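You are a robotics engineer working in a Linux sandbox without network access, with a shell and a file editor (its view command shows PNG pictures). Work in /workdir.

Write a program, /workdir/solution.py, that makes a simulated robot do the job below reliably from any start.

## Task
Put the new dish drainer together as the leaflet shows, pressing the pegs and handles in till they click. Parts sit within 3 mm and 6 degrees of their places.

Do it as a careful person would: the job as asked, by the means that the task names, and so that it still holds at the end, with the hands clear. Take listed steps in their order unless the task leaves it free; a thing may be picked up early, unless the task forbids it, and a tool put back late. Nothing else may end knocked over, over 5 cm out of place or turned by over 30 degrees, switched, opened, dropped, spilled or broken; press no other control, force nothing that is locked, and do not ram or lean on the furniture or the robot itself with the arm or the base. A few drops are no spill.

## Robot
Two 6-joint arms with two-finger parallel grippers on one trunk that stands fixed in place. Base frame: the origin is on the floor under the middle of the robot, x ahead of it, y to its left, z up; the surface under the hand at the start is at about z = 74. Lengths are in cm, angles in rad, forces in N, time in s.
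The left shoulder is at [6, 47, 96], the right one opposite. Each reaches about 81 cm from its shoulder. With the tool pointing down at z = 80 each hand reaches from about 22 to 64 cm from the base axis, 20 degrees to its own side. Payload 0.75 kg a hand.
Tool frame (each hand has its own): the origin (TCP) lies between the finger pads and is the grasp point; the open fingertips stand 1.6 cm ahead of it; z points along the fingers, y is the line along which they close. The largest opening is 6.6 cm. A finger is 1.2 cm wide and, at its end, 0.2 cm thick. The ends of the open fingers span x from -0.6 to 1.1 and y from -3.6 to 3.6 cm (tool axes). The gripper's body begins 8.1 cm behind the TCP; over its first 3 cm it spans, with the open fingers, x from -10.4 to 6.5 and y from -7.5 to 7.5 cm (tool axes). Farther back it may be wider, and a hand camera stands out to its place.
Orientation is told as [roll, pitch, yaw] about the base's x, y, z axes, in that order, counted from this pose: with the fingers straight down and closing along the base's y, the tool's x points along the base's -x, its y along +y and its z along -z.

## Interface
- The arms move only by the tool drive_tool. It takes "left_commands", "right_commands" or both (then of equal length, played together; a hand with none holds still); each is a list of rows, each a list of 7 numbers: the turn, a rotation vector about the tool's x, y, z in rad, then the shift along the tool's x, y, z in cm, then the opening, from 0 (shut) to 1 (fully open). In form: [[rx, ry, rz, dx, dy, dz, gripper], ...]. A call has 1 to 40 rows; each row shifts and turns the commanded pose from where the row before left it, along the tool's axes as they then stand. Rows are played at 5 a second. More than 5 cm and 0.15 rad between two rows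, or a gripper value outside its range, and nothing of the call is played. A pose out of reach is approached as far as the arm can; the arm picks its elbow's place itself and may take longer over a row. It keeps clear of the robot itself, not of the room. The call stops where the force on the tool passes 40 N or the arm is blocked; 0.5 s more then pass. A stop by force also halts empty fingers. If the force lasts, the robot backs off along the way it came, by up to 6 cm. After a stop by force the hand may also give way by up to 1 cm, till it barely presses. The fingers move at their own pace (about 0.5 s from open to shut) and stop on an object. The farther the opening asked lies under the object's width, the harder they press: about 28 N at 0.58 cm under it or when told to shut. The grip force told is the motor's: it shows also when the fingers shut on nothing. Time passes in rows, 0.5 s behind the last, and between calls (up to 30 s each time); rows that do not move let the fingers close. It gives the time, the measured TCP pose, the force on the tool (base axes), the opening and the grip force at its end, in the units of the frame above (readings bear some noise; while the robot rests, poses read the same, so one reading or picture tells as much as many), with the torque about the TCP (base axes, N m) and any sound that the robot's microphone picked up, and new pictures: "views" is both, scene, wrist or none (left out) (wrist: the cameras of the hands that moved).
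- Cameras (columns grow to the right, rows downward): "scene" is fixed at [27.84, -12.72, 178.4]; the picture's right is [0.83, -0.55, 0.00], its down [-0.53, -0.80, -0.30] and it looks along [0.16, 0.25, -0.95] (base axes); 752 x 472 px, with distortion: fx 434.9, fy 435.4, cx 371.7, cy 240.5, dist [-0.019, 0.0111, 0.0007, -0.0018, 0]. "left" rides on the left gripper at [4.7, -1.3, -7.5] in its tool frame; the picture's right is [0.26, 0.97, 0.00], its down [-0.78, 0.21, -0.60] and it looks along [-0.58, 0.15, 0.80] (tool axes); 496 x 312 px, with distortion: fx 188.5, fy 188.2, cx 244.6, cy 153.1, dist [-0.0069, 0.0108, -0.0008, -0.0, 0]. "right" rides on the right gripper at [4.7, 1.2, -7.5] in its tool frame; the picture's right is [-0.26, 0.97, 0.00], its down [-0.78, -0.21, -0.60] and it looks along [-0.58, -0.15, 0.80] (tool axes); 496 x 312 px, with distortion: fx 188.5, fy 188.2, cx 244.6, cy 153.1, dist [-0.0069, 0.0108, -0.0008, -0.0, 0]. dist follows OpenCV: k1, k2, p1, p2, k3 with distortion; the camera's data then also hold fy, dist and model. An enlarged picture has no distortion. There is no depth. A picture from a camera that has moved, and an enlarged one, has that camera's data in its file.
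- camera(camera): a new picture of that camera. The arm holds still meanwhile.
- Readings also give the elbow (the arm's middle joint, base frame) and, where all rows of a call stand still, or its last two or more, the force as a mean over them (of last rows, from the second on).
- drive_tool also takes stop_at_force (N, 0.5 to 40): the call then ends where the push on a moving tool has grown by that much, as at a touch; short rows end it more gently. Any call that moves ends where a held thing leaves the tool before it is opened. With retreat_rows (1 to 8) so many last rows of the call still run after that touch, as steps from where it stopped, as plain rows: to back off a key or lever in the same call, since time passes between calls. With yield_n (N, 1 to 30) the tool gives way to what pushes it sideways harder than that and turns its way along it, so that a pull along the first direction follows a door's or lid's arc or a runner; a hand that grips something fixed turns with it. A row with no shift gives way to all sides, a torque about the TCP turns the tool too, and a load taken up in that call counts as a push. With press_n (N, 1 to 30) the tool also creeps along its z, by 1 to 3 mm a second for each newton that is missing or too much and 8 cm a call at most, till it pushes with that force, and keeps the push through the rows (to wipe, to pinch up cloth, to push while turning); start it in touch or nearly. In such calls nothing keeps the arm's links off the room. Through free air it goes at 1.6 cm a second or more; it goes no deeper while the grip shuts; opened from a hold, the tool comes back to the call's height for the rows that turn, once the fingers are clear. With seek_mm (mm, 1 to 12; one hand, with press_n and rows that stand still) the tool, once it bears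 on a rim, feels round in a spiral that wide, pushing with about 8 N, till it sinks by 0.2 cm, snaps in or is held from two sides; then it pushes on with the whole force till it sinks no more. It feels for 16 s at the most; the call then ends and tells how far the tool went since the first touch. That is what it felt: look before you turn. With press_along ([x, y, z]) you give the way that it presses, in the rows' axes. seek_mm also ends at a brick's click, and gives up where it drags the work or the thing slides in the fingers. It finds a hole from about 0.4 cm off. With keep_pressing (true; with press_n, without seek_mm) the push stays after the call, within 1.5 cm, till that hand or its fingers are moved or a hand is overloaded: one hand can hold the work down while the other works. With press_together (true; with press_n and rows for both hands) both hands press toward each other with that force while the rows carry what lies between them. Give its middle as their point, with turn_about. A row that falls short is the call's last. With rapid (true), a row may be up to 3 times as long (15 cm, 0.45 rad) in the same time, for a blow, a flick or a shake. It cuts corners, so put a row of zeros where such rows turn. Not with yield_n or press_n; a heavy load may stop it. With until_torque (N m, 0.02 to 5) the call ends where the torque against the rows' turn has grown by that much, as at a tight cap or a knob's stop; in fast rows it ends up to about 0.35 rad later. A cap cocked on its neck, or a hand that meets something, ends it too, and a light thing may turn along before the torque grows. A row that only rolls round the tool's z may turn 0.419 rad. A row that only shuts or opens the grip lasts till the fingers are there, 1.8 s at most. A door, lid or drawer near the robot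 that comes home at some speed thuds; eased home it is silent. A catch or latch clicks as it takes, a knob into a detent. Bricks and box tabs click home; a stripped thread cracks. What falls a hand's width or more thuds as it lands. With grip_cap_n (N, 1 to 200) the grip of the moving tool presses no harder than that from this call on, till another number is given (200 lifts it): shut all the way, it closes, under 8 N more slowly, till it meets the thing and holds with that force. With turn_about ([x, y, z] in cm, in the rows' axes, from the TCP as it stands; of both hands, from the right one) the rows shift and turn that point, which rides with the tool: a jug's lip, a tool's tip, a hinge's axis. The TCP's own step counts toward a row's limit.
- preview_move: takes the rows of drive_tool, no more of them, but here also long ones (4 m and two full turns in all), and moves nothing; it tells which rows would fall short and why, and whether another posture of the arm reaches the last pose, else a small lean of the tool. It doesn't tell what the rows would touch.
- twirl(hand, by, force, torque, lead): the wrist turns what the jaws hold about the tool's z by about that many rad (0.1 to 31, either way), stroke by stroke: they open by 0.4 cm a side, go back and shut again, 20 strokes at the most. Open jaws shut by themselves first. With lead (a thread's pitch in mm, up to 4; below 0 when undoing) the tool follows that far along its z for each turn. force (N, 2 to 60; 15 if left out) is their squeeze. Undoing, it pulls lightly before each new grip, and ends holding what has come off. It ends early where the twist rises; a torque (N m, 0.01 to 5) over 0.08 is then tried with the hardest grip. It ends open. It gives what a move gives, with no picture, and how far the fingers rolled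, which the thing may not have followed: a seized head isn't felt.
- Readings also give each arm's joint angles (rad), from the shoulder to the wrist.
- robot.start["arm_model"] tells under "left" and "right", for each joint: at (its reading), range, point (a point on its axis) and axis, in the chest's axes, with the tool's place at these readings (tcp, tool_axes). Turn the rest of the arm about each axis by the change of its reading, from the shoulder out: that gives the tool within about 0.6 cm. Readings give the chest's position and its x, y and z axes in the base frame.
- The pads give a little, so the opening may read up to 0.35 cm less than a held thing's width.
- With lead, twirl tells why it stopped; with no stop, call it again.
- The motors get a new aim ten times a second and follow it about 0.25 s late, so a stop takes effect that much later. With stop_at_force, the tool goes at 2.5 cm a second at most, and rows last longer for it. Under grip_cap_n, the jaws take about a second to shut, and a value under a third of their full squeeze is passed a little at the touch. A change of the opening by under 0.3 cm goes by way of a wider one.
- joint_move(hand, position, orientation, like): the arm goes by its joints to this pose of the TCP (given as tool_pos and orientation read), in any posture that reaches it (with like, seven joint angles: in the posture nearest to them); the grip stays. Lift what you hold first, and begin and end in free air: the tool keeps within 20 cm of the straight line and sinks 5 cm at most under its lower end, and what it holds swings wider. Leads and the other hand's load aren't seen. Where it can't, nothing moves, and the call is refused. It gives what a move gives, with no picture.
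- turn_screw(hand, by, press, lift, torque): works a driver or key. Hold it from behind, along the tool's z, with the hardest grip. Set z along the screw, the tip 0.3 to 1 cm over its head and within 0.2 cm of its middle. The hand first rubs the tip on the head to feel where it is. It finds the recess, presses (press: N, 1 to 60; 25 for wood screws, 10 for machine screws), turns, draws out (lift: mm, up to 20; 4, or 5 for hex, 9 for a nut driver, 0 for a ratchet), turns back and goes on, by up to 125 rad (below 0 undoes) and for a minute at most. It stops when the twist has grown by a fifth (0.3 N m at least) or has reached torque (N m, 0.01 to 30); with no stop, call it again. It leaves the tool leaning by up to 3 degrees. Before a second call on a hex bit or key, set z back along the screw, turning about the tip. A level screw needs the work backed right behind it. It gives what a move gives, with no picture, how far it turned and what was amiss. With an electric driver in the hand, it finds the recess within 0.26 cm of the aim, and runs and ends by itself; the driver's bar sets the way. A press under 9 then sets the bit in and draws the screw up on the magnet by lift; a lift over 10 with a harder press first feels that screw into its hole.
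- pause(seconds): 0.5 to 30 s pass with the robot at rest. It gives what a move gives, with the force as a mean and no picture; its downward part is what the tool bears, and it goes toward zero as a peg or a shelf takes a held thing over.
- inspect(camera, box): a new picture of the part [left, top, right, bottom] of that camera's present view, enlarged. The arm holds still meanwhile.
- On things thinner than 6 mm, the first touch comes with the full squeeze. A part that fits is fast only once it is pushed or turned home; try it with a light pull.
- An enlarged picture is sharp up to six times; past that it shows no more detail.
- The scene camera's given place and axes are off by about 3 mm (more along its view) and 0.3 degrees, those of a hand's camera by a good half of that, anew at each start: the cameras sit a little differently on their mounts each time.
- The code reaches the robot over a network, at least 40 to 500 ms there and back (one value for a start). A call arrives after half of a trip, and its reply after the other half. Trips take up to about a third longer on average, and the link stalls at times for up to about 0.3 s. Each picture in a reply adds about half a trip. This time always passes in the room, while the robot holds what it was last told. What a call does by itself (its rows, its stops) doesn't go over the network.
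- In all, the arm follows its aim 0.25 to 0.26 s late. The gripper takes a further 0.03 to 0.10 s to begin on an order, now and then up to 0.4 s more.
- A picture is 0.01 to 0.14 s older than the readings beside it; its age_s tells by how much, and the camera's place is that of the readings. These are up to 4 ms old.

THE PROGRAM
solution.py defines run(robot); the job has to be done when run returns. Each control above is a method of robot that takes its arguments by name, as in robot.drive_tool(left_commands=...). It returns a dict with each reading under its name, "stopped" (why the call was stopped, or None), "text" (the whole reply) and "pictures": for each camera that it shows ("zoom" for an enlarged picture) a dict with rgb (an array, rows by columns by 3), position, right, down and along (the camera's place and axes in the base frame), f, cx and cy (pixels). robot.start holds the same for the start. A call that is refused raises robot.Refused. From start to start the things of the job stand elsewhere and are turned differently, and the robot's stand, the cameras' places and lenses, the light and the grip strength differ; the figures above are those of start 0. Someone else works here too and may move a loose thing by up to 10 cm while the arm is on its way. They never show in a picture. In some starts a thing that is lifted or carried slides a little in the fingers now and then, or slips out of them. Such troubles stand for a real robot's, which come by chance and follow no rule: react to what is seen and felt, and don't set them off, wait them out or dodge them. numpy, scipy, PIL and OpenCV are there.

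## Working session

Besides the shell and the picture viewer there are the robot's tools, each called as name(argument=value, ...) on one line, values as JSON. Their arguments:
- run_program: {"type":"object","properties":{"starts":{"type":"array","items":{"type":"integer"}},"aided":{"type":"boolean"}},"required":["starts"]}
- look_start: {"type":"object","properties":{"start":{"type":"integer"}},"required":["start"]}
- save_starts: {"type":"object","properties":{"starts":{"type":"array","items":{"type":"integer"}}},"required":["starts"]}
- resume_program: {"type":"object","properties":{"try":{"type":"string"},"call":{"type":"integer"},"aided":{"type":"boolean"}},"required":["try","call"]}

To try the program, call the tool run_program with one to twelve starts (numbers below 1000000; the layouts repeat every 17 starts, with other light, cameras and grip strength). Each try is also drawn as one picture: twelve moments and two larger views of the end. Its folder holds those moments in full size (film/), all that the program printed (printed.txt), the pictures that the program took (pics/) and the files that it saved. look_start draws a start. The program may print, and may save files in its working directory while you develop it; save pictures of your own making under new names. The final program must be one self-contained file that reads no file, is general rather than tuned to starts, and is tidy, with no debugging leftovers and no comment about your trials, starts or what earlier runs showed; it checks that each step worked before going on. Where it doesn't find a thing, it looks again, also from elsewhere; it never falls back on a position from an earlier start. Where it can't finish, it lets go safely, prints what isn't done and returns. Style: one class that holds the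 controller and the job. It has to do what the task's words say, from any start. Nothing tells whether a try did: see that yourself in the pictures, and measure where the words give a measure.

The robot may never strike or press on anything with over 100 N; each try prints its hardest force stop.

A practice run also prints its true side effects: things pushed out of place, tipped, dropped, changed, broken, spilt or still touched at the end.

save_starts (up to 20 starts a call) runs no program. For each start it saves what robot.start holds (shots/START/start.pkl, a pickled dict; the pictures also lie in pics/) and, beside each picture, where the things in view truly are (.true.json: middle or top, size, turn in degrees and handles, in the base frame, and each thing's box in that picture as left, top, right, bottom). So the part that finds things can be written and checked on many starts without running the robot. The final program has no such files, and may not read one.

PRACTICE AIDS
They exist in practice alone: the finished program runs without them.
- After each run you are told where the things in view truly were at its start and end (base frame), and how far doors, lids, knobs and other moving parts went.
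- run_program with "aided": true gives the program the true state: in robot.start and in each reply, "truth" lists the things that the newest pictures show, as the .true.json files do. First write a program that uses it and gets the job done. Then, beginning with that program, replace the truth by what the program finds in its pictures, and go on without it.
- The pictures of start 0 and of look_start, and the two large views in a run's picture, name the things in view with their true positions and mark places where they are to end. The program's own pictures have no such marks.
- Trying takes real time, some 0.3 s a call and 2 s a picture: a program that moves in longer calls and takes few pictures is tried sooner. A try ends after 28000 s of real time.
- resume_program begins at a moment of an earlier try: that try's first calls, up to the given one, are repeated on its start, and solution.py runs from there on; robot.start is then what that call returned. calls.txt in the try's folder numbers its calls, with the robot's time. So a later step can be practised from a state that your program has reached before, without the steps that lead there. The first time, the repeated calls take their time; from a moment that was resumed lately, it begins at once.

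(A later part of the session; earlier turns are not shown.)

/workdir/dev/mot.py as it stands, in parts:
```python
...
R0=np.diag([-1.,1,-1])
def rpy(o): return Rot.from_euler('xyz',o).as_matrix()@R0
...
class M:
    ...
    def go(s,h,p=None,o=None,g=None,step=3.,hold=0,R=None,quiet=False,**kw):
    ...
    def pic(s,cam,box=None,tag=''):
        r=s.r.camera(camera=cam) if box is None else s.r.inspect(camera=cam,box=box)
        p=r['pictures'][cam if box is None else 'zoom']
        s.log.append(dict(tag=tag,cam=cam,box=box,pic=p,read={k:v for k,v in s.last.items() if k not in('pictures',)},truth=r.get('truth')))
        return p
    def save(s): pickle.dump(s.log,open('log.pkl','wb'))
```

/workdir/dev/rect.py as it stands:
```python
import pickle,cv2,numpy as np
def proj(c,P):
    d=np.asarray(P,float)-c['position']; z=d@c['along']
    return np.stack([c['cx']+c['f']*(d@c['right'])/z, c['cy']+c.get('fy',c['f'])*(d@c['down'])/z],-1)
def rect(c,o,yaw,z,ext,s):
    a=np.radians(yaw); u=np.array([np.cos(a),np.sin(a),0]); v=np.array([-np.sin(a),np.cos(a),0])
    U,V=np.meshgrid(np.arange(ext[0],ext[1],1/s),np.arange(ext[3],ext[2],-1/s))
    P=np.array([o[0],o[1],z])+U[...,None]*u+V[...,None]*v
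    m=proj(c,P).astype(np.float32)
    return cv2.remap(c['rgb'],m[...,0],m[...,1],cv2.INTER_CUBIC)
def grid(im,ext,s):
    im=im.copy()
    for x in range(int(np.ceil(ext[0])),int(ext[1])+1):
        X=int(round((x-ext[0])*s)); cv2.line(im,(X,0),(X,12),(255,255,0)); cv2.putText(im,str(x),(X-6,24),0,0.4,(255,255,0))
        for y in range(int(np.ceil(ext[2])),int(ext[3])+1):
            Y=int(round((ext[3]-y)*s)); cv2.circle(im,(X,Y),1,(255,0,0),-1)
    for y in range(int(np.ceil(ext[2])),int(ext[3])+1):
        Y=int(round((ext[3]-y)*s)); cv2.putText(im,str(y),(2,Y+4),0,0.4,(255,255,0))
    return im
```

View /workdir/m0.png

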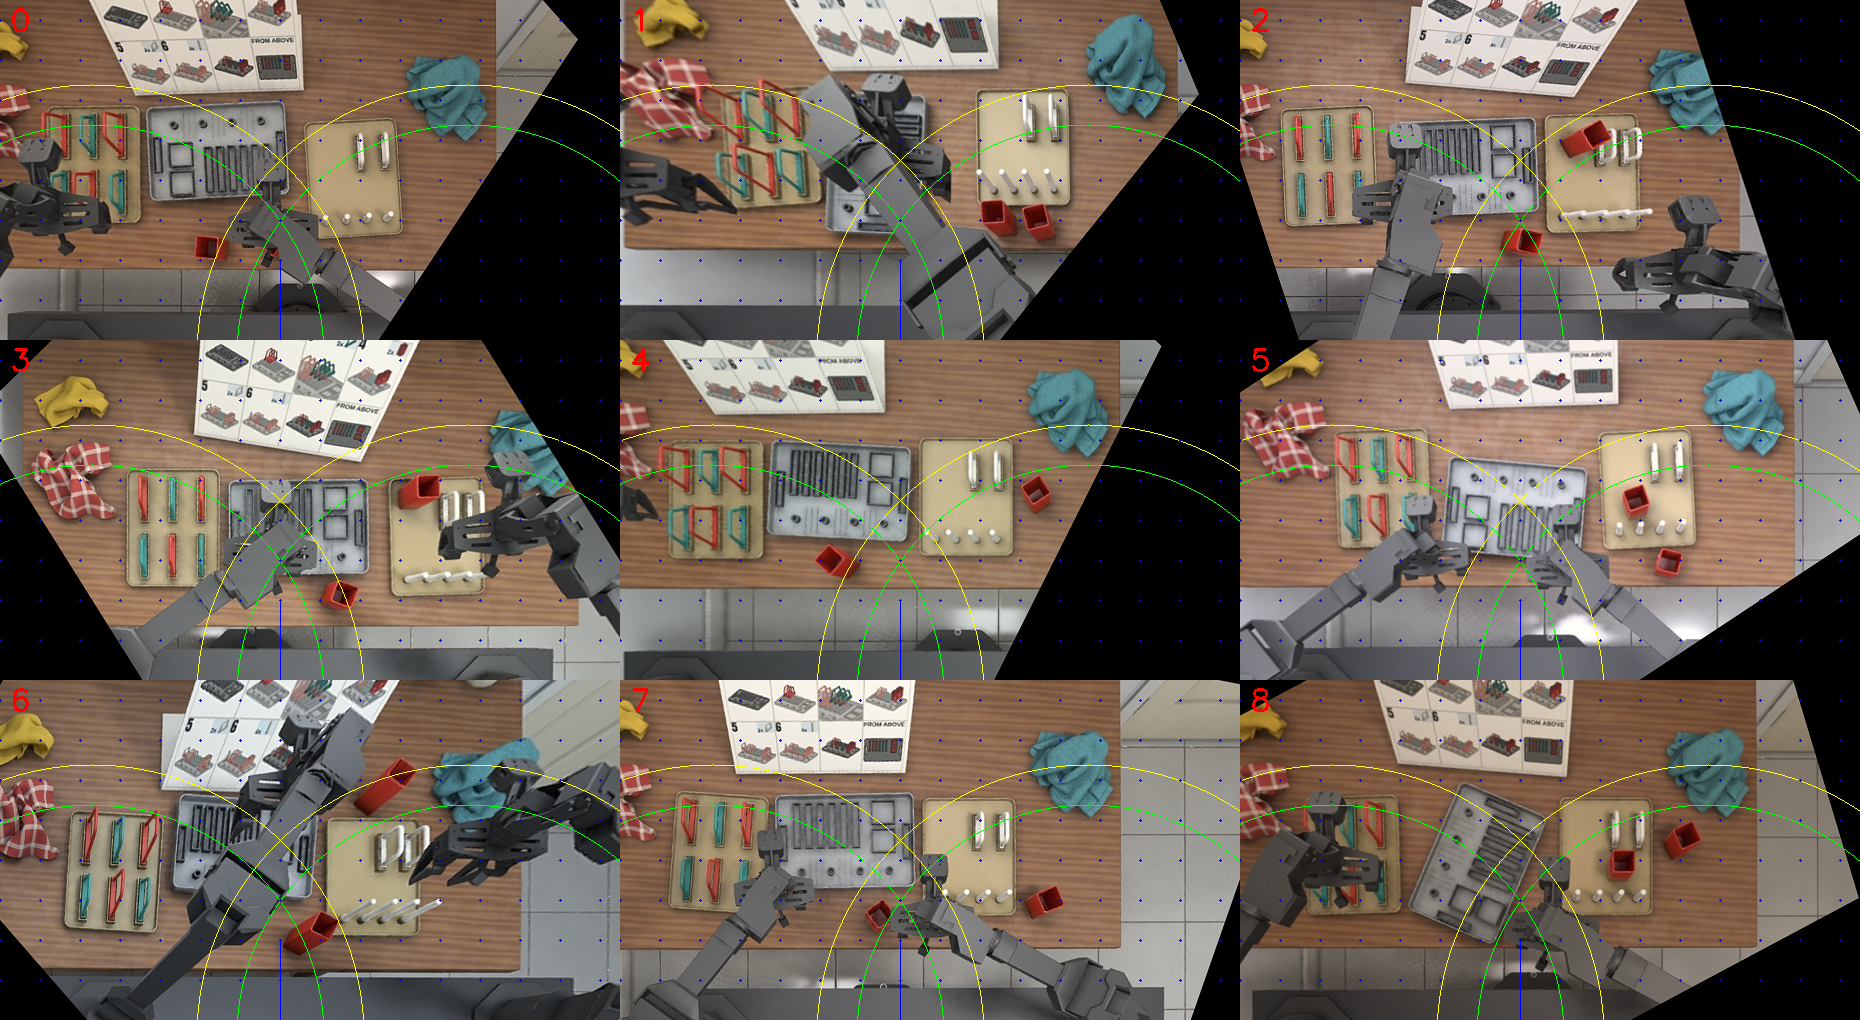

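View /workdir/m1.png

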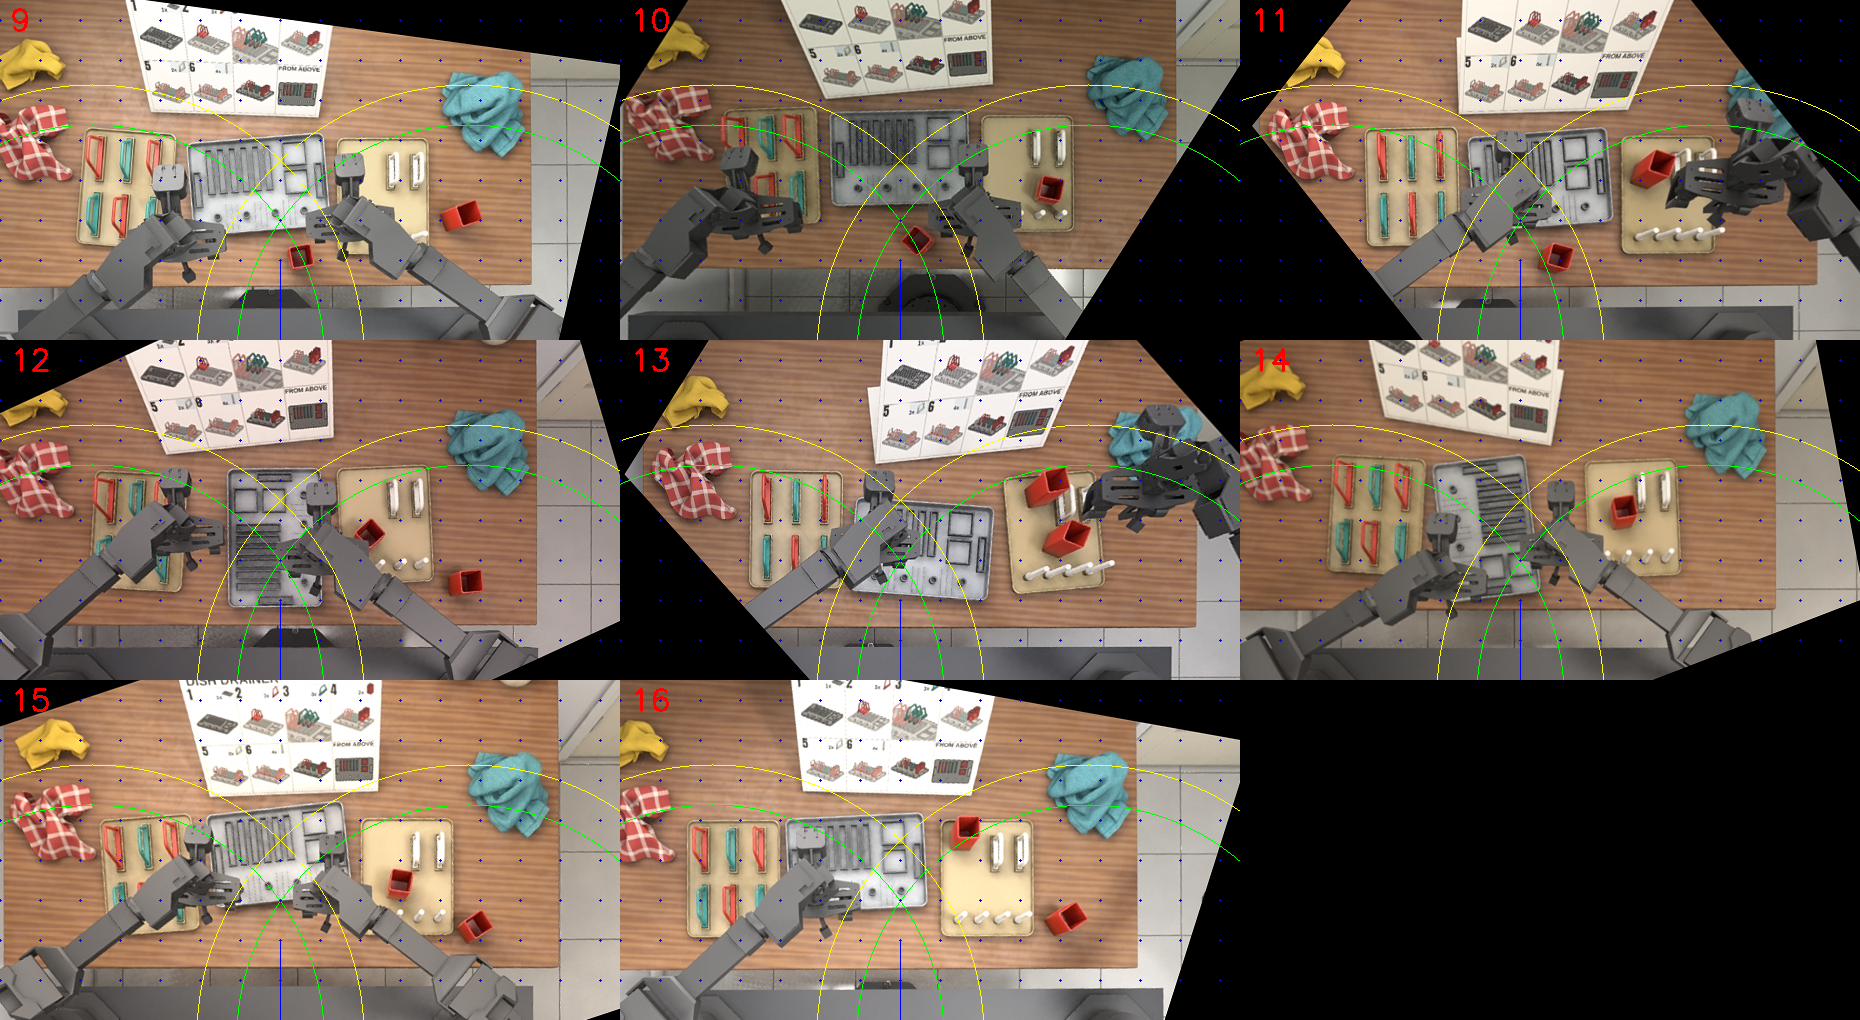

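```bash
cd /workdir; cat dev/mot.py > solution.py; cat >> solution.py <<'EOF'
def tr(m):
    m.pic('scene')
    for t in m.log[-1]['truth']:
        if 'base' in t['name'] or 'tray' in t['name'] : print(t['name'],t['centre'],t['yaw'],t['tilt'])
def run(robot):
    m=M(robot)
    tr(m)
    c=np.array([49.1,11.0]); a=np.radians(-87)
    def pose(c,a,z): 
        v=np.array([-np.sin(a),np.cos(a)]); p=c-11.4*v
        return [p[0],p[1],z],[0,0,a]
    m.go('left',*pose(c,a,88),g=0.5)
    m.pic('left',[0,0,496,312])
    m.go('left',*pose(c,a,76.2),step=1.5)
    m.pic('left',[0,0,496,312])
    m.go('left',g=0,hold=3)
    m.pic('left',[0,0,496,312])
    for i in range(2):
        c=c+[-3,0]
        m.go('left',*pose(c,a,76.6),step=0.5)
        tr(m)
    for i in range(8):
        a-=np.radians(5)
        m.go('left',*pose(c,a,76.6),step=0.4,quiet=True)
        a-=np.radians(5)
        m.go('left',*pose(c,a,76.6),step=0.4)
        print(np.degrees(a),c); tr(m)
    m.pic('left',[0,0,496,312])
    m.go('left',g=0.4,hold=3)
    m.go('left',m.p['left']+[0,0,15])
    m.go('left',[33.5,38,90],[0,0,0],g=0)
    m.go('left',[33.5,38,76],step=1)
    m.go('left',[26,38,76.6],step=1)
    m.go('left',[27,38,95])
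    m.go('left',[30,55,105])
    tr(m)
    m.save()
EOF
```

```text
(no output)
```

run_program(starts=[16], aided=true)

```text
start 16: the program ran to its end; ended at 54 s after 44 calls; force stops 0; side effects: none; picture: runs/007_start16/film.png
truly, at the start (base frame, cm): drainer base middle [49.1, 11.0, 75.2], turned -87.0 degrees; tall plate hoop middle [52.5, 48.5, 79.1], turned -90.0 degrees; tall plate hoop middle [38.5, 41.5, 79.1], turned -90.0 degrees; tall plate hoop middle [52.5, 34.5, 79.1], turned -90.0 degrees; low plate hoop middle [38.5, 48.5, 77.7], turned -90.0 degrees; low plate hoop middle [52.5, 41.5, 77.7], turned -90.0 degrees; low plate hoop middle [38.5, 34.5, 77.7], turned -90.0 degrees; cutlery cup middle [55.0, -15.0, 79.1], turned -90.0 degrees; cutlery cup middle [34.4, -39.3, 78.7], turned 34.0 degrees; tumbler peg middle [35.0, -14.0, 79.1], turned 90.0 degrees; tumbler peg middle [35.0, -19.0, 79.1], turned 90.0 degrees; tumbler peg middle [35.0, -24.0, 79.1], turned 90.0 degrees; tumbler peg middle [35.0, -29.0, 79.1], turned 90.0 degrees; drainer handle middle [51.5, -23.5, 77.6], turned -90.0 degrees; drainer handle middle [51.5, -29.5, 77.6], turned -90.0 degrees; teal t-shirt middle [66.9, -46.8, 77.2]
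truly, at the end (base frame, cm): drainer base middle [43.8, 12.0, 75.2], turned -159.0 degrees; tall plate hoop middle [49.9, 50.1, 79.1], turned -104.0 degrees; tall plate hoop middle [34.8, 46.6, 79.1], turned -104.0 degrees; tall plate hoop middle [46.5, 36.4, 79.1], turned -104.0 degrees; low plate hoop middle [36.5, 53.4, 77.7], turned -104.0 degrees; low plate hoop middle [48.2, 43.2, 77.7], turned -104.0 degrees; low plate hoop middle [33.1, 39.8, 77.7], turned -104.0 degrees; cutlery cup middle [55.0, -15.0, 79.1], turned -90.0 degrees; cutlery cup middle [34.4, -39.3, 78.7], turned 34.0 degrees; tumbler peg middle [35.0, -14.0, 79.1], turned 90.0 degrees; tumbler peg middle [35.0, -19.0, 79.1], turned 90.0 degrees; tumbler peg middle [35.0, -24.0, 79.1], turned 90.0 degrees; tumbler peg middle [35.0, -29.0, 79.1], turned 90.0 degrees; drainer handle middle [51.5, -23.5, 77.6], turned -90.0 degrees; drainer handle middle [51.5, -29.5, 77.6], turned -90.0 degrees; hoop packing tray middle [41.5, 44.9, 74.8], turned -104.0 degrees
.6] op 0.52 24.2 None
-116.99999999999997 [43.1 11. ]
drainer base [44.2, 14.2, 75.2] -99.0 0
hoop packing tray [46.0, 43.5, 74.8] -95.0 0
left t 23.6 cmd [33.996 17.861 76.6  ] [ 0.     0.    -2.217] err [-0.226 -0.621  0.07 ] [-0.006 -0.     0.044] F [0.9, -5.3, 1.2] op 0.59 23.6 None
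-126.99999999999996 [43.1 11. ]
drainer base [44.8, 14.6, 75.2] -105.0 0
hoop packing tray [46.3, 44.6, 74.8] -97.0 0
left t 26.3 cmd [35.325 19.337 76.6  ] [ 0.     0.    -2.391] err [-0.115 -0.147  0.06 ] [-0.001  0.004  0.017] F [0.9, -0.9, -1.2] op 0.34 24.2 None
-136.99999999999994 [43.1 11. ]
drainer base [43.7, 12.3, 75.2] -130.0 0
hoop packing tray [46.6, 45.4, 74.8] -98.0 0
left t 29.1 cmd [36.891 20.561 76.6  ] [ 0.     0.    -2.566] err [-0.191  0.009  0.18 ] [-0.004 -0.001  0.031] F [-3.2, 2.1, -1.1] op 0.3 23.7 None
-146.99999999999994 [43.1 11. ]
drainer base [43.9, 12.5, 75.3] -138.0 0
hoop packing tray [46.6, 45.4, 74.8] -98.0 0
left t 31.8 cmd [38.646 21.494 76.6  ] [ 0.    0.   -2.74] err [-0.256 -0.034  0.14 ] [-0.007 -0.001  0.028] F [-3.4, 3.2, -1.1] op 0.3 24.0 None
-156.99999999999991 [43.1 11. ]
drainer base [43.8, 12.2, 75.2] -149.0 0
hoop packing tray [46.6, 45.4, 74.8] -98.0 0
left t 34.5 cmd [40.536 22.108 76.6  ] [ 0.     0.    -2.915] err [-0.316  0.002  0.18 ] [-0.003  0.001  0.03 ] F [-4.4, 2.1, -1.2] op 0.27 23.9 None
-166.99999999999991 [43.1 11. ]
drainer base [43.8, 12.0, 75.2] -159.0 0
hoop packing tray [46.6, 45.4, 74.8] -98.0 0
left t 36.7 cmd [40.536 22.108 76.6  ] [ 0.     0.    -2.915] err [-0.276 -0.018  0.19 ] [-0.004 -0.001 -0.003] F [-2.9, 1.1, 0.6] op 2.65 0.1 None
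left t 38.4 cmd [40.536 22.108 91.6  ] [ 0.     0.    -2.915] err [-0.416  0.122 -0.84 ] [ 0.01   0.021 -0.005] F [-0.1, 1.0, -2.4] op 2.65 0.0 None
left t 44.0 cmd [33.5 38.  90. ] [0. 0. 0.] err [-0.02 -0.19  0.02] [-0.005  0.009 -0.004] F [4.4, -1.9, -1.2] op 0.03 18.7 None
left t 47.5 cmd [33.5 38.  76. ] [0. 0. 0.] err [ 0.13 -0.43  0.53] [-0.014 -0.004 -0.002] F [-1.0, -0.4, 5.5] op 0.03 19.2 None
left t 49.7 cmd [26.  38.  76.6] [0. 0. 0.] err [ 0.23 -0.23  0.13] [-0.01   0.002 -0.002] F [4.4, -1.2, -2.1] op 0.03 18.8 None
left t 51.8 cmd [27. 38. 95.] [0. 0. 0.] err [-0.47 -0.05 -0.29] [-0.008  0.012 -0.002] F [0.5, -1.5, -2.9] op 0.03 18.9 None
left t 54.0 cmd [ 30.  55. 105.] [0. 0. 0.] err [-0.26 -0.04 -0.38] [-0.017  0.003 -0.002] F [-2.6, -0.5, -2.2] op 0.03 18.9 None
drainer base [43.8, 12.0, 75.2] -159.0 0
hoop packing tray [41.5, 44.9, 74.8] -104.0 0
```

```bash
cd /workdir/runs/007_start16; cut -c1-170 printed.txt | head -24; python3 -c "
import pickle,cv2,numpy as np
L=pickle.load(open('log.pkl','rb'))
im=lambda i:cv2.resize(L[i]['pic']['rgb'][:,:,::-1],(600,377))
cv2.imwrite('a.png',np.vstack([np.hstack([im(2),im(3)]),np.hstack([im(8),im(10)]),np.hstack([im(13),im(14)])]))
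"
```

```text
drainer base [49.1, 11.0, 75.2] -87.0 0
left t 3.6 cmd [37.716 10.403 88.   ] [ 0.     0.    -1.518] err [-0.406  0.257  0.04 ] [0.007 0.003 0.002] F [-3.1, 3.9, -0.3] op 3.29 0.0 None
left t 6.1 cmd [37.716 10.403 76.2  ] [ 0.     0.    -1.518] err [ 0.094 -0.223  0.54 ] [-0.004 -0.005 -0.001] F [0.9, -1.4, 1.7] op 3.29 0.0 None
left t 7.9 cmd [37.716 10.403 76.2  ] [ 0.     0.    -1.518] err [ 0.054 -0.273  0.49 ] [-0.005 -0.005 -0.025] F [1.7, -2.1, 6.5] op 0.38 24.2 None
left t 10.2 cmd [34.716 10.403 76.6  ] [ 0.     0.    -1.518] err [ 0.734 -0.023  0.1  ] [-0.003 -0.009 -0.019] F [6.8, -5.9, 1.8] op 0.31 23.8 None
drainer base [47.1, 12.0, 75.2] -84.0 0
hoop packing tray [45.5, 41.5, 74.8] -90.0 0
left t 12.4 cmd [31.716 10.403 76.6  ] [ 0.     0.    -1.518] err [ 0.694 -0.183  0.09 ] [-0.003 -0.009 -0.018] F [5.8, -5.1, 2.1] op 0.29 24.3 None
drainer base [44.1, 11.9, 75.2] -84.0 0
hoop packing tray [45.5, 41.6, 74.8] -90.0 0
left t 15.1 cmd [31.785 12.389 76.6  ] [ 0.     0.    -1.693] err [ 0.025 -0.549  0.07 ] [0.    0.    0.038] F [2.3, -6.0, 2.7] op 0.35 24.1 None
-96.99999999999999 [43.1 11. ]
drainer base [43.4, 12.7, 75.2] -88.0 0
hoop packing tray [45.5, 41.6, 74.8] -90.0 0
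left t 18.0 cmd [32.198 14.333 76.6  ] [ 0.     0.    -1.868] err [-0.218 -0.673  0.09 ] [-0.01  -0.001  0.039] F [2.7, -6.2, 2.9] op 0.44 23.8 None
-106.99999999999997 [43.1 11. ]
drainer base [43.6, 13.5, 75.2] -93.0 0
hoop packing tray [45.6, 42.2, 74.8] -91.0 0
left t 20.9 cmd [32.943 16.175 76.6  ] [ 0.     0.    -2.042] err [-0.253 -0.645  0.09 ] [-0.006 -0.001  0.038] F [1.1, -4.4, -1.6] op 0.52 24.2 None
-116.99999999999997 [43.1 11. ]
drainer base [44.2, 14.2, 75.2] -99.0 0
hoop packing tray [46.0, 43.5, 74.8] -95.0 0
left t 23.6 cmd [33.996 17.861 76.6  ] [ 0.     0.    -2.217] err [-0.226 -0.621  0.07 ] [-0.006 -0.     0.044] F [0.9, -5.3, 1.2] op 0.59 23.6 None
-126.99999999999996 [43.1 11. ]
```

View /workdir/runs/007_start16/a.png

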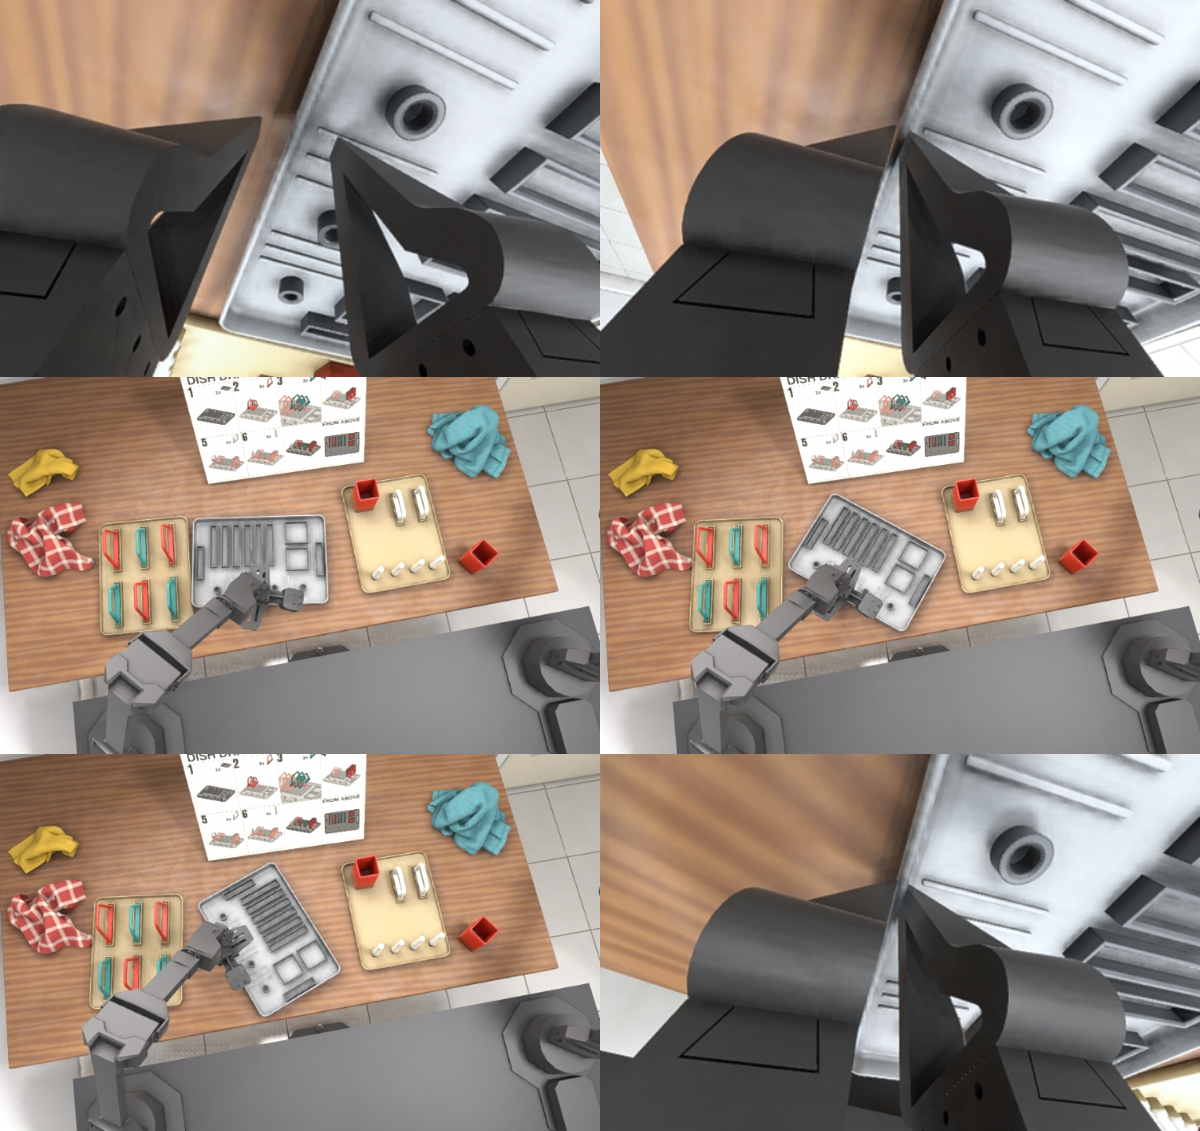

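```bash
cd /workdir; cat dev/mot.py > solution.py; cat >> solution.py <<'EOF'
def proj(c,P):
    d=np.array(P)-c['position']; z=d@c['along']
    return c['cx']+c['f']*(d@c['right'])/z, c['cy']+c['f']*(d@c['down'])/z
def run(robot):
    m=M(robot)
    c=robot.start['pictures']['scene']
    m.go('right',[30,-45,105],[0,0,0])
    az=-0.9
    def zoom(tag):
        R=m.R['left']; 
        u,v=proj(c,m.p['left']-4*R[:,2]); m.pic('scene',[int(u-80),int(v-50),int(u+80),int(v+50)],tag)
        u,v=proj(c,m.p['left']-9*R[:,2]); m.pic('scene',[int(u-150),int(v-95),int(u+150),int(v+95)],tag)
    Rh=Rot.from_euler('z',az).as_matrix()@Rot.from_euler('y',-np.pi/2).as_matrix()@R0
    m.go('left',[42,2,115],R=Rh,g=0.15,hold=3)
    zoom('top')
    m.go('left',R=Rh@Rot.from_euler('z',np.pi/2).as_matrix(),hold=3)
    zoom('side')
    m.go('left',R=Rh@Rot.from_euler('z',np.pi*0.95).as_matrix(),hold=3)
    zoom('under')
    m.go('left',R=Rh@Rot.from_euler('z',np.pi*0.5).as_matrix())
    m.go('left',R=Rh)
    m.go('left',[45,46,100],[0,0,0])
    m.go('left',[25,30,110],[0,-0.8,0])
    m.go('right',[25,-30,110],[0,-0.8,0])
    for g in (0,0.15,0.3,0.6,0.8,1):
        m.go('left',g=g,hold=4); m.pic('left',[0,0,496,312],'fing')
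        m.go('right',g=g,hold=4); m.pic('right',[0,0,496,312],'fing')
    m.save()
EOF
```

```text
(no output)
```

run_program(starts=[7])

```text
start 7: the program ran to its end; ended at 52 s after 39 calls; force stops 0; side effects: none; picture: runs/008_start7/film.png
truly, at the start (base frame, cm): drainer base middle [54.2, 14.2, 75.2], turned -89.0 degrees; tall plate hoop middle [59.2, 51.9, 79.1], turned -94.0 degrees; tall plate hoop middle [44.7, 46.0, 79.1], turned -94.0 degrees; tall plate hoop middle [58.2, 38.0, 79.1], turned -94.0 degrees; low plate hoop middle [45.3, 53.0, 77.7], turned -94.0 degrees; low plate hoop middle [58.7, 44.9, 77.7], turned -94.0 degrees; low plate hoop middle [44.2, 39.0, 77.7], turned -94.0 degrees; cutlery cup middle [38.3, -33.6, 78.7], turned 113.0 degrees; cutlery cup middle [35.0, 6.0, 78.7], turned 37.0 degrees; tumbler peg middle [40.0, -9.0, 79.1], turned 90.0 degrees; tumbler peg middle [40.0, -14.0, 79.1], turned 90.0 degrees; tumbler peg middle [40.0, -19.0, 79.1], turned 90.0 degrees; tumbler peg middle [40.0, -24.0, 79.1], turned 90.0 degrees; drainer handle middle [56.5, -18.5, 77.6], turned -90.0 degrees; drainer handle middle [56.5, -24.5, 77.6], turned -90.0 degrees; hoop packing tray middle [51.7, 45.5, 74.8], turned -94.0 degrees
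truly, at the end (base frame, cm): drainer base middle [54.2, 14.2, 75.2], turned -89.0 degrees; tall plate hoop middle [59.2, 51.9, 79.1], turned -94.0 degrees; tall plate hoop middle [44.7, 46.0, 79.1], turned -94.0 degrees; tall plate hoop middle [58.2, 38.0, 79.1], turned -94.0 degrees; low plate hoop middle [45.3, 53.0, 77.7], turned -94.0 degrees; low plate hoop middle [58.7, 44.9, 77.7], turned -94.0 degrees; low plate hoop middle [44.2, 39.0, 77.7], turned -94.0 degrees; cutlery cup middle [38.3, -33.6, 78.7], turned 113.0 degrees; cutlery cup middle [35.0, 6.0, 78.7], turned 37.0 degrees; tumbler peg middle [40.0, -9.0, 79.1], turned 90.0 degrees; tumbler peg middle [40.0, -14.0, 79.1], turned 90.0 degrees; tumbler peg middle [40.0, -19.0, 79.1], turned 90.0 degrees; tumbler peg middle [40.0, -24.0, 79.1], turned 90.0 degrees; drainer handle middle [56.5, -18.5, 77.6], turned -90.0 degrees; drainer handle middle [56.5, -24.5, 77.6], turned -90.0 degrees
0.062 0.031] F [-3.9, -2.9, -0.7] op 0.97 0.1 None
left t 19.3 cmd [ 42.   2. 115.] [ 1.571  0.    -2.471] err [-0.21  0.96 -0.86] [0.045 0.033 0.029] F [-0.9, -1.5, -0.8] op 0.97 0.1 None
solution.py:59: UserWarning: Gimbal lock detected. Setting third angle to zero since it is not possible to uniquely determine all angles.
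  m.go('left',R=Rh)
left t 22.7 cmd [ 42.   2. 115.] [-0.9   -1.571  0.   ] err [-0.29  0.9  -0.96] [0.065 0.018 0.029] F [-3.2, -3.0, -0.5] op 0.97 0.1 None
left t 24.3 cmd [ 45.  46. 100.] [0. 0. 0.] err [ -2.91 -36.51  11.66] [-0.554 -1.19  -0.6  ] F [3.9, -3.6, -0.4] op 0.97 0.0 None
left t 27.3 cmd [ 25.  30. 110.] [ 0.  -0.8  0. ] err [ -5.58 -22.7  -12.39] [-0.478 -1.221 -0.609] F [0.6, 2.5, 3.3] op 0.97 0.0 None
right t 29.3 cmd [ 25. -30. 110.] [ 0.  -0.8  0. ] err [-0.11 -0.18  0.16] [0.023 0.004 0.001] F [0.6, 0.6, 1.5] op 6.61 0.0 None
left t 31.1 cmd [ 25.  30. 110.] [ 0.  -0.8  0. ] err [ -5.59 -22.72 -12.42] [-0.478 -1.231 -0.6  ] F [0.7, 1.1, 2.8] op 0.0 22.8 None
right t 33.2 cmd [ 25. -30. 110.] [ 0.  -0.8  0. ] err [-0.07 -0.24  0.08] [ 0.017 -0.001 -0.002] F [0.8, 0.7, 1.4] op 0.0 22.2 None
left t 35.2 cmd [ 25.  30. 110.] [ 0.  -0.8  0. ] err [ -5.6  -22.75 -12.42] [-0.48  -1.231 -0.602] F [0.3, 2.0, 1.3] op 1.03 0.0 None
right t 37.1 cmd [ 25. -30. 110.] [ 0.  -0.8  0. ] err [-0.07 -0.24  0.05] [ 0.017 -0.001 -0.002] F [-0.2, 0.9, 0.1] op 1.0 0.0 None
left t 38.9 cmd [ 25.  30. 110.] [ 0.  -0.8  0. ] err [ -5.62 -22.75 -12.46] [-0.479 -1.23  -0.602] F [-0.3, 0.2, 1.2] op 2.03 0.0 None
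right t 40.9 cmd [ 25. -30. 110.] [ 0.  -0.8  0. ] err [-0.07 -0.25  0.03] [ 0.016 -0.001 -0.   ] F [1.2, -1.2, -0.5] op 2.02 0.0 None
left t 42.8 cmd [ 25.  30. 110.] [ 0.  -0.8  0. ] err [ -5.65 -22.75 -12.43] [-0.481 -1.233 -0.601] F [-0.1, -0.4, 1.8] op 4.01 0.1 None
right t 44.7 cmd [ 25. -30. 110.] [ 0.  -0.8  0. ] err [-0.07 -0.25  0.03] [ 0.016 -0.001 -0.   ] F [-0.3, -0.7, 0.2] op 4.01 0.1 None
left t 46.6 cmd [ 25.  30. 110.] [ 0.  -0.8  0. ] err [ -5.65 -22.75 -12.45] [-0.48  -1.231 -0.604] F [-0.9, 0.6, 0.4] op 5.29 0.2 None
right t 48.3 cmd [ 25. -30. 110.] [ 0.  -0.8  0. ] err [-0.07 -0.26  0.03] [ 0.015 -0.001 -0.001] F [1.2, -0.8, 0.2] op 5.3 0.1 None
left t 50.2 cmd [ 25.  30. 110.] [ 0.  -0.8  0. ] err [ -5.65 -22.74 -12.47] [-0.479 -1.232 -0.602] F [-0.1, -1.3, 0.2] op 6.61 0.1 None
right t 52.1 cmd [ 25. -30. 110.] [ 0.  -0.8  0. ] err [-0.07 -0.26  0.03] [ 0.015 -0.003 -0.001] F [0.1, -0.5, 0.2] op 6.61 0.1 None
```

```bash
cd /workdir/runs/008_start7; cut -c1-170 printed.txt | head -5; python3 -c "
import pickle,cv2,numpy as np
L=pickle.load(open('log.pkl','rb'))
print(L[6]['read']['text'])
im=lambda i:cv2.resize(L[i]['pic']['rgb'][:,:,::-1],(752,472))
g=lambda a:(255*(a/255.)**0.6).astype(np.uint8)
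cv2.imwrite('a.png',g(np.vstack([np.hstack([im(0),im(1)]),np.hstack([im(2),im(3)]),np.hstack([im(4),im(5)])])))
"
```

```text
right t 3.9 cmd [ 30. -45. 105.] [0. 0. 0.] err [ 0.02 -0.01 -0.29] [ 0.014  0.005 -0.   ] F [4.0, 0.8, 1.1] op 6.61 0.1 None
solution.py:52: UserWarning: Gimbal lock detected. Setting third angle to zero since it is not possible to uniquely determine all angles.
  m.go('left',[42,2,115],R=Rh,g=0.15,hold=3)
left t 7.9 cmd [ 42.   2. 115.] [-0.9   -1.571  0.   ] err [-0.24  0.99 -0.93] [0.064 0.017 0.03 ] F [-5.2, 0.9, -0.3] op 0.97 0.1 None
left t 12.1 cmd [ 42.   2. 115.] [ 1.571  0.    -2.471] err [-0.22  0.97 -0.9 ] [0.043 0.04  0.031] F [-1.0, -1.4, -0.4] op 0.97 0.0 None
time: 31.1
left_tool_pos: [19.41, 7.28, 97.58]
left_orientation: [-3.105, -1.045, 2.393]
left_force: [0.7, 1.1, 2.8]
left_mean force: [0.22, 1.55, 3.03]
left_wrist_torque: [0.23, -0.03, 0.07]
left_opening: 0.0
left_grip_force: 22.8
left_joint angles: [1.562, 0.621, 0.0, 2.313, -2.361, 1.953, 2.993]
left_elbow: [5.98, 24.34, 116.94]
right_tool_pos: [24.93, -30.2, 110.18]
right_orientation: [0.026, -0.801, -0.019]
right_force: [0.5, -0.7, 0.6]
right_mean force: [0.93, -0.1, 0.98]
right_wrist_torque: [0.09, 0.04, 0.1]
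right_opening: 6.61
right_grip_force: 0.1
right_joint angles: [1.3, -0.63, 0.0, 2.189, -0.778, 1.372, 1.384]
right_elbow: [2.83, -59.55, 123.8]
left joints allow a turn about the tool's z of: [2.443, 0.0]
chest position: [-0.01, -0.01, 95.98]
chest axes: [[1.0, 0.0, 0.0], [0.0, 1.0, 0.0], [0.0, 0.0, 1.0]]
```

View /workdir/runs/008_start7/a.png

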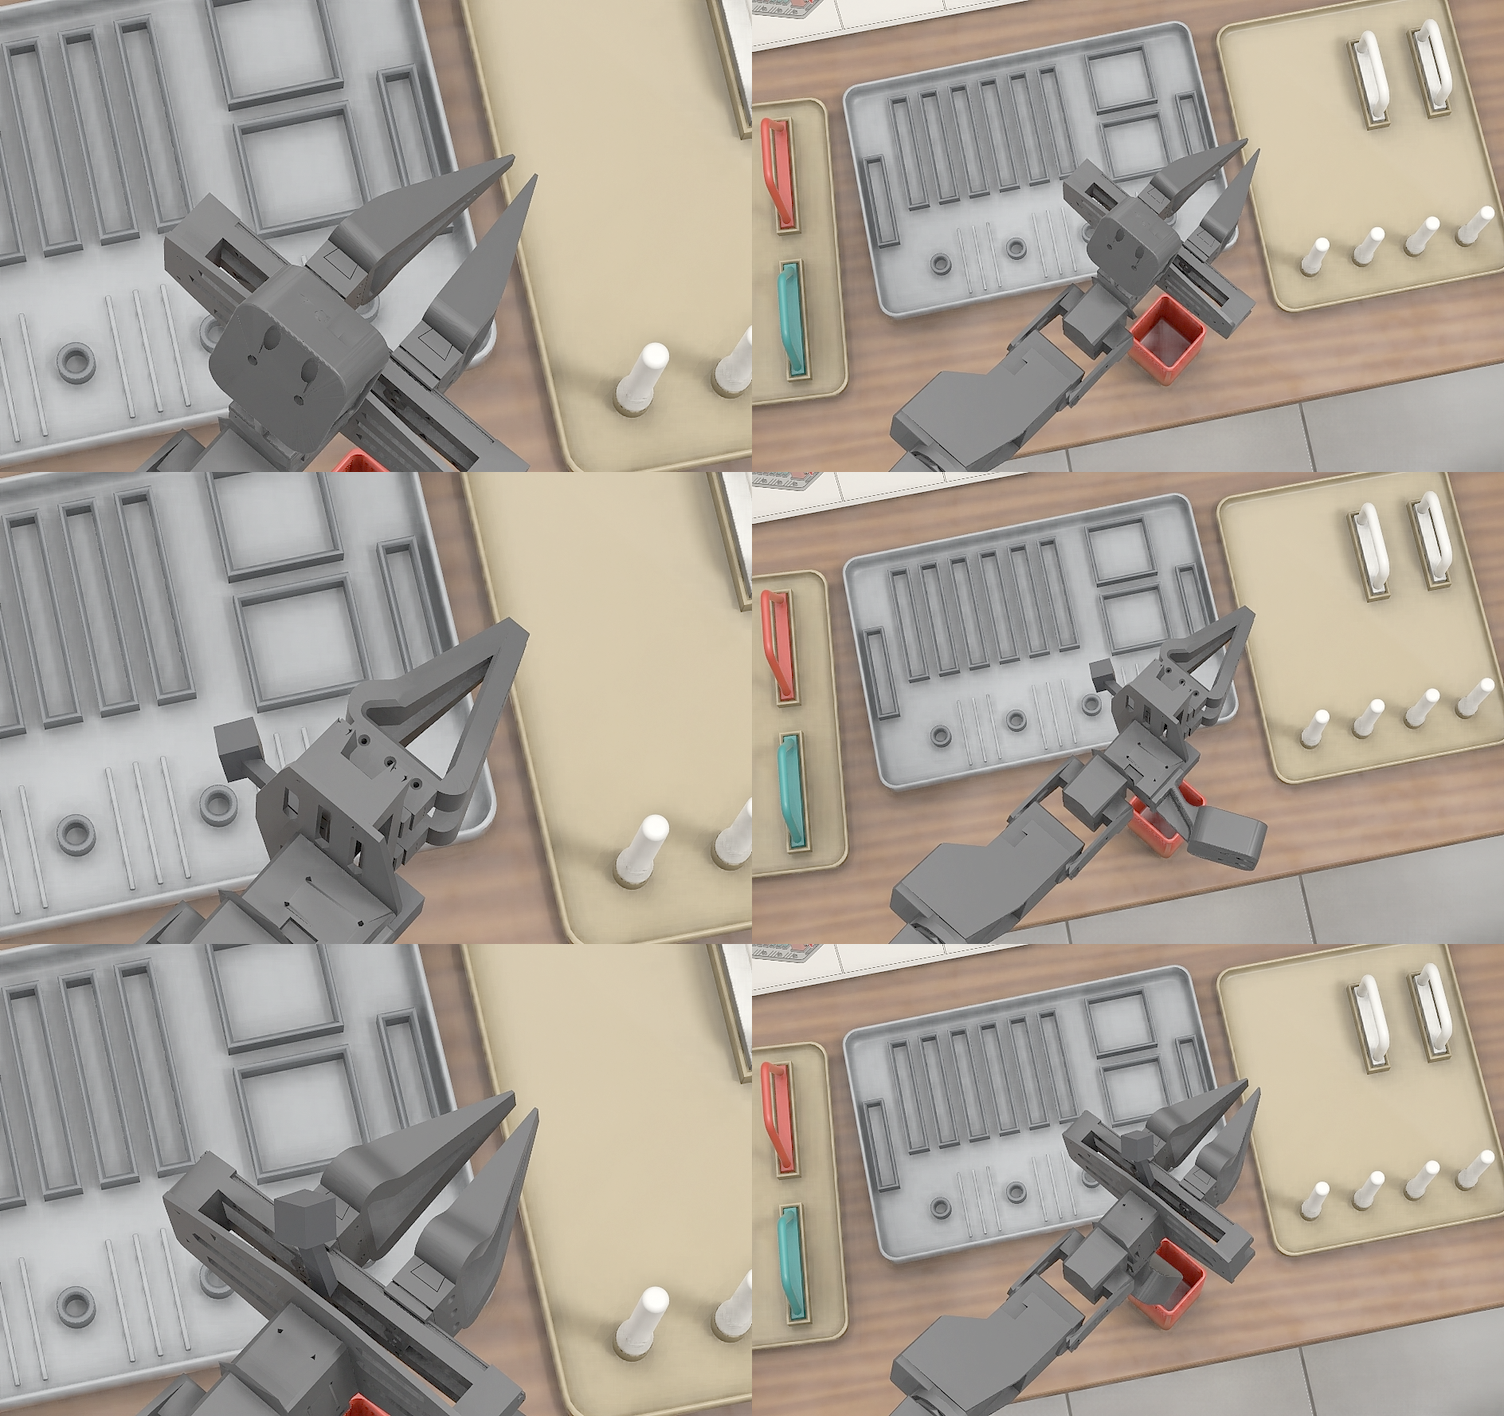

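```bash
cd /workdir; python3 -c "
import sys; sys.path.insert(0,'dev')
from rect import *
from mot import *
L=pickle.load(open('runs/008_start7/log.pkl','rb'))
out=[]
for i,ax in ((0,1),(2,0),(4,1)):
    r=L[i]['read']; p=np.array(r['left_tool_pos']); R=rpy(r['left_orientation'])
    ext=[-13,3,-8,8];s=32
    U,V=np.meshgrid(np.arange(ext[0],ext[1],1/s),np.arange(ext[3],ext[2],-1/s))
    P=p+U[...,None]*R[:,2]+V[...,None]*R[:,ax]
    m=proj(L[i]['pic'],P).astype(np.float32)
    im=cv2.remap(L[i]['pic']['rgb'],m[...,0],m[...,1],cv2.INTER_CUBIC)
    out.append(grid((255*(im/255.)**0.6).astype(np.uint8),ext,s))
f=[l for l in L if l['tag']=='fing']
row=lambda fs:np.hstack([cv2.resize((255*(l['pic']['rgb']/255.)**0.6).astype(np.uint8),(512,322)) for l in fs])
cv2.imwrite('a.png',np.vstack([np.hstack(out),row([f[2],f[6],f[8]]),row([f[3],f[7],f[9]])])[:,:,::-1])
"
```

```text
(no output)
```

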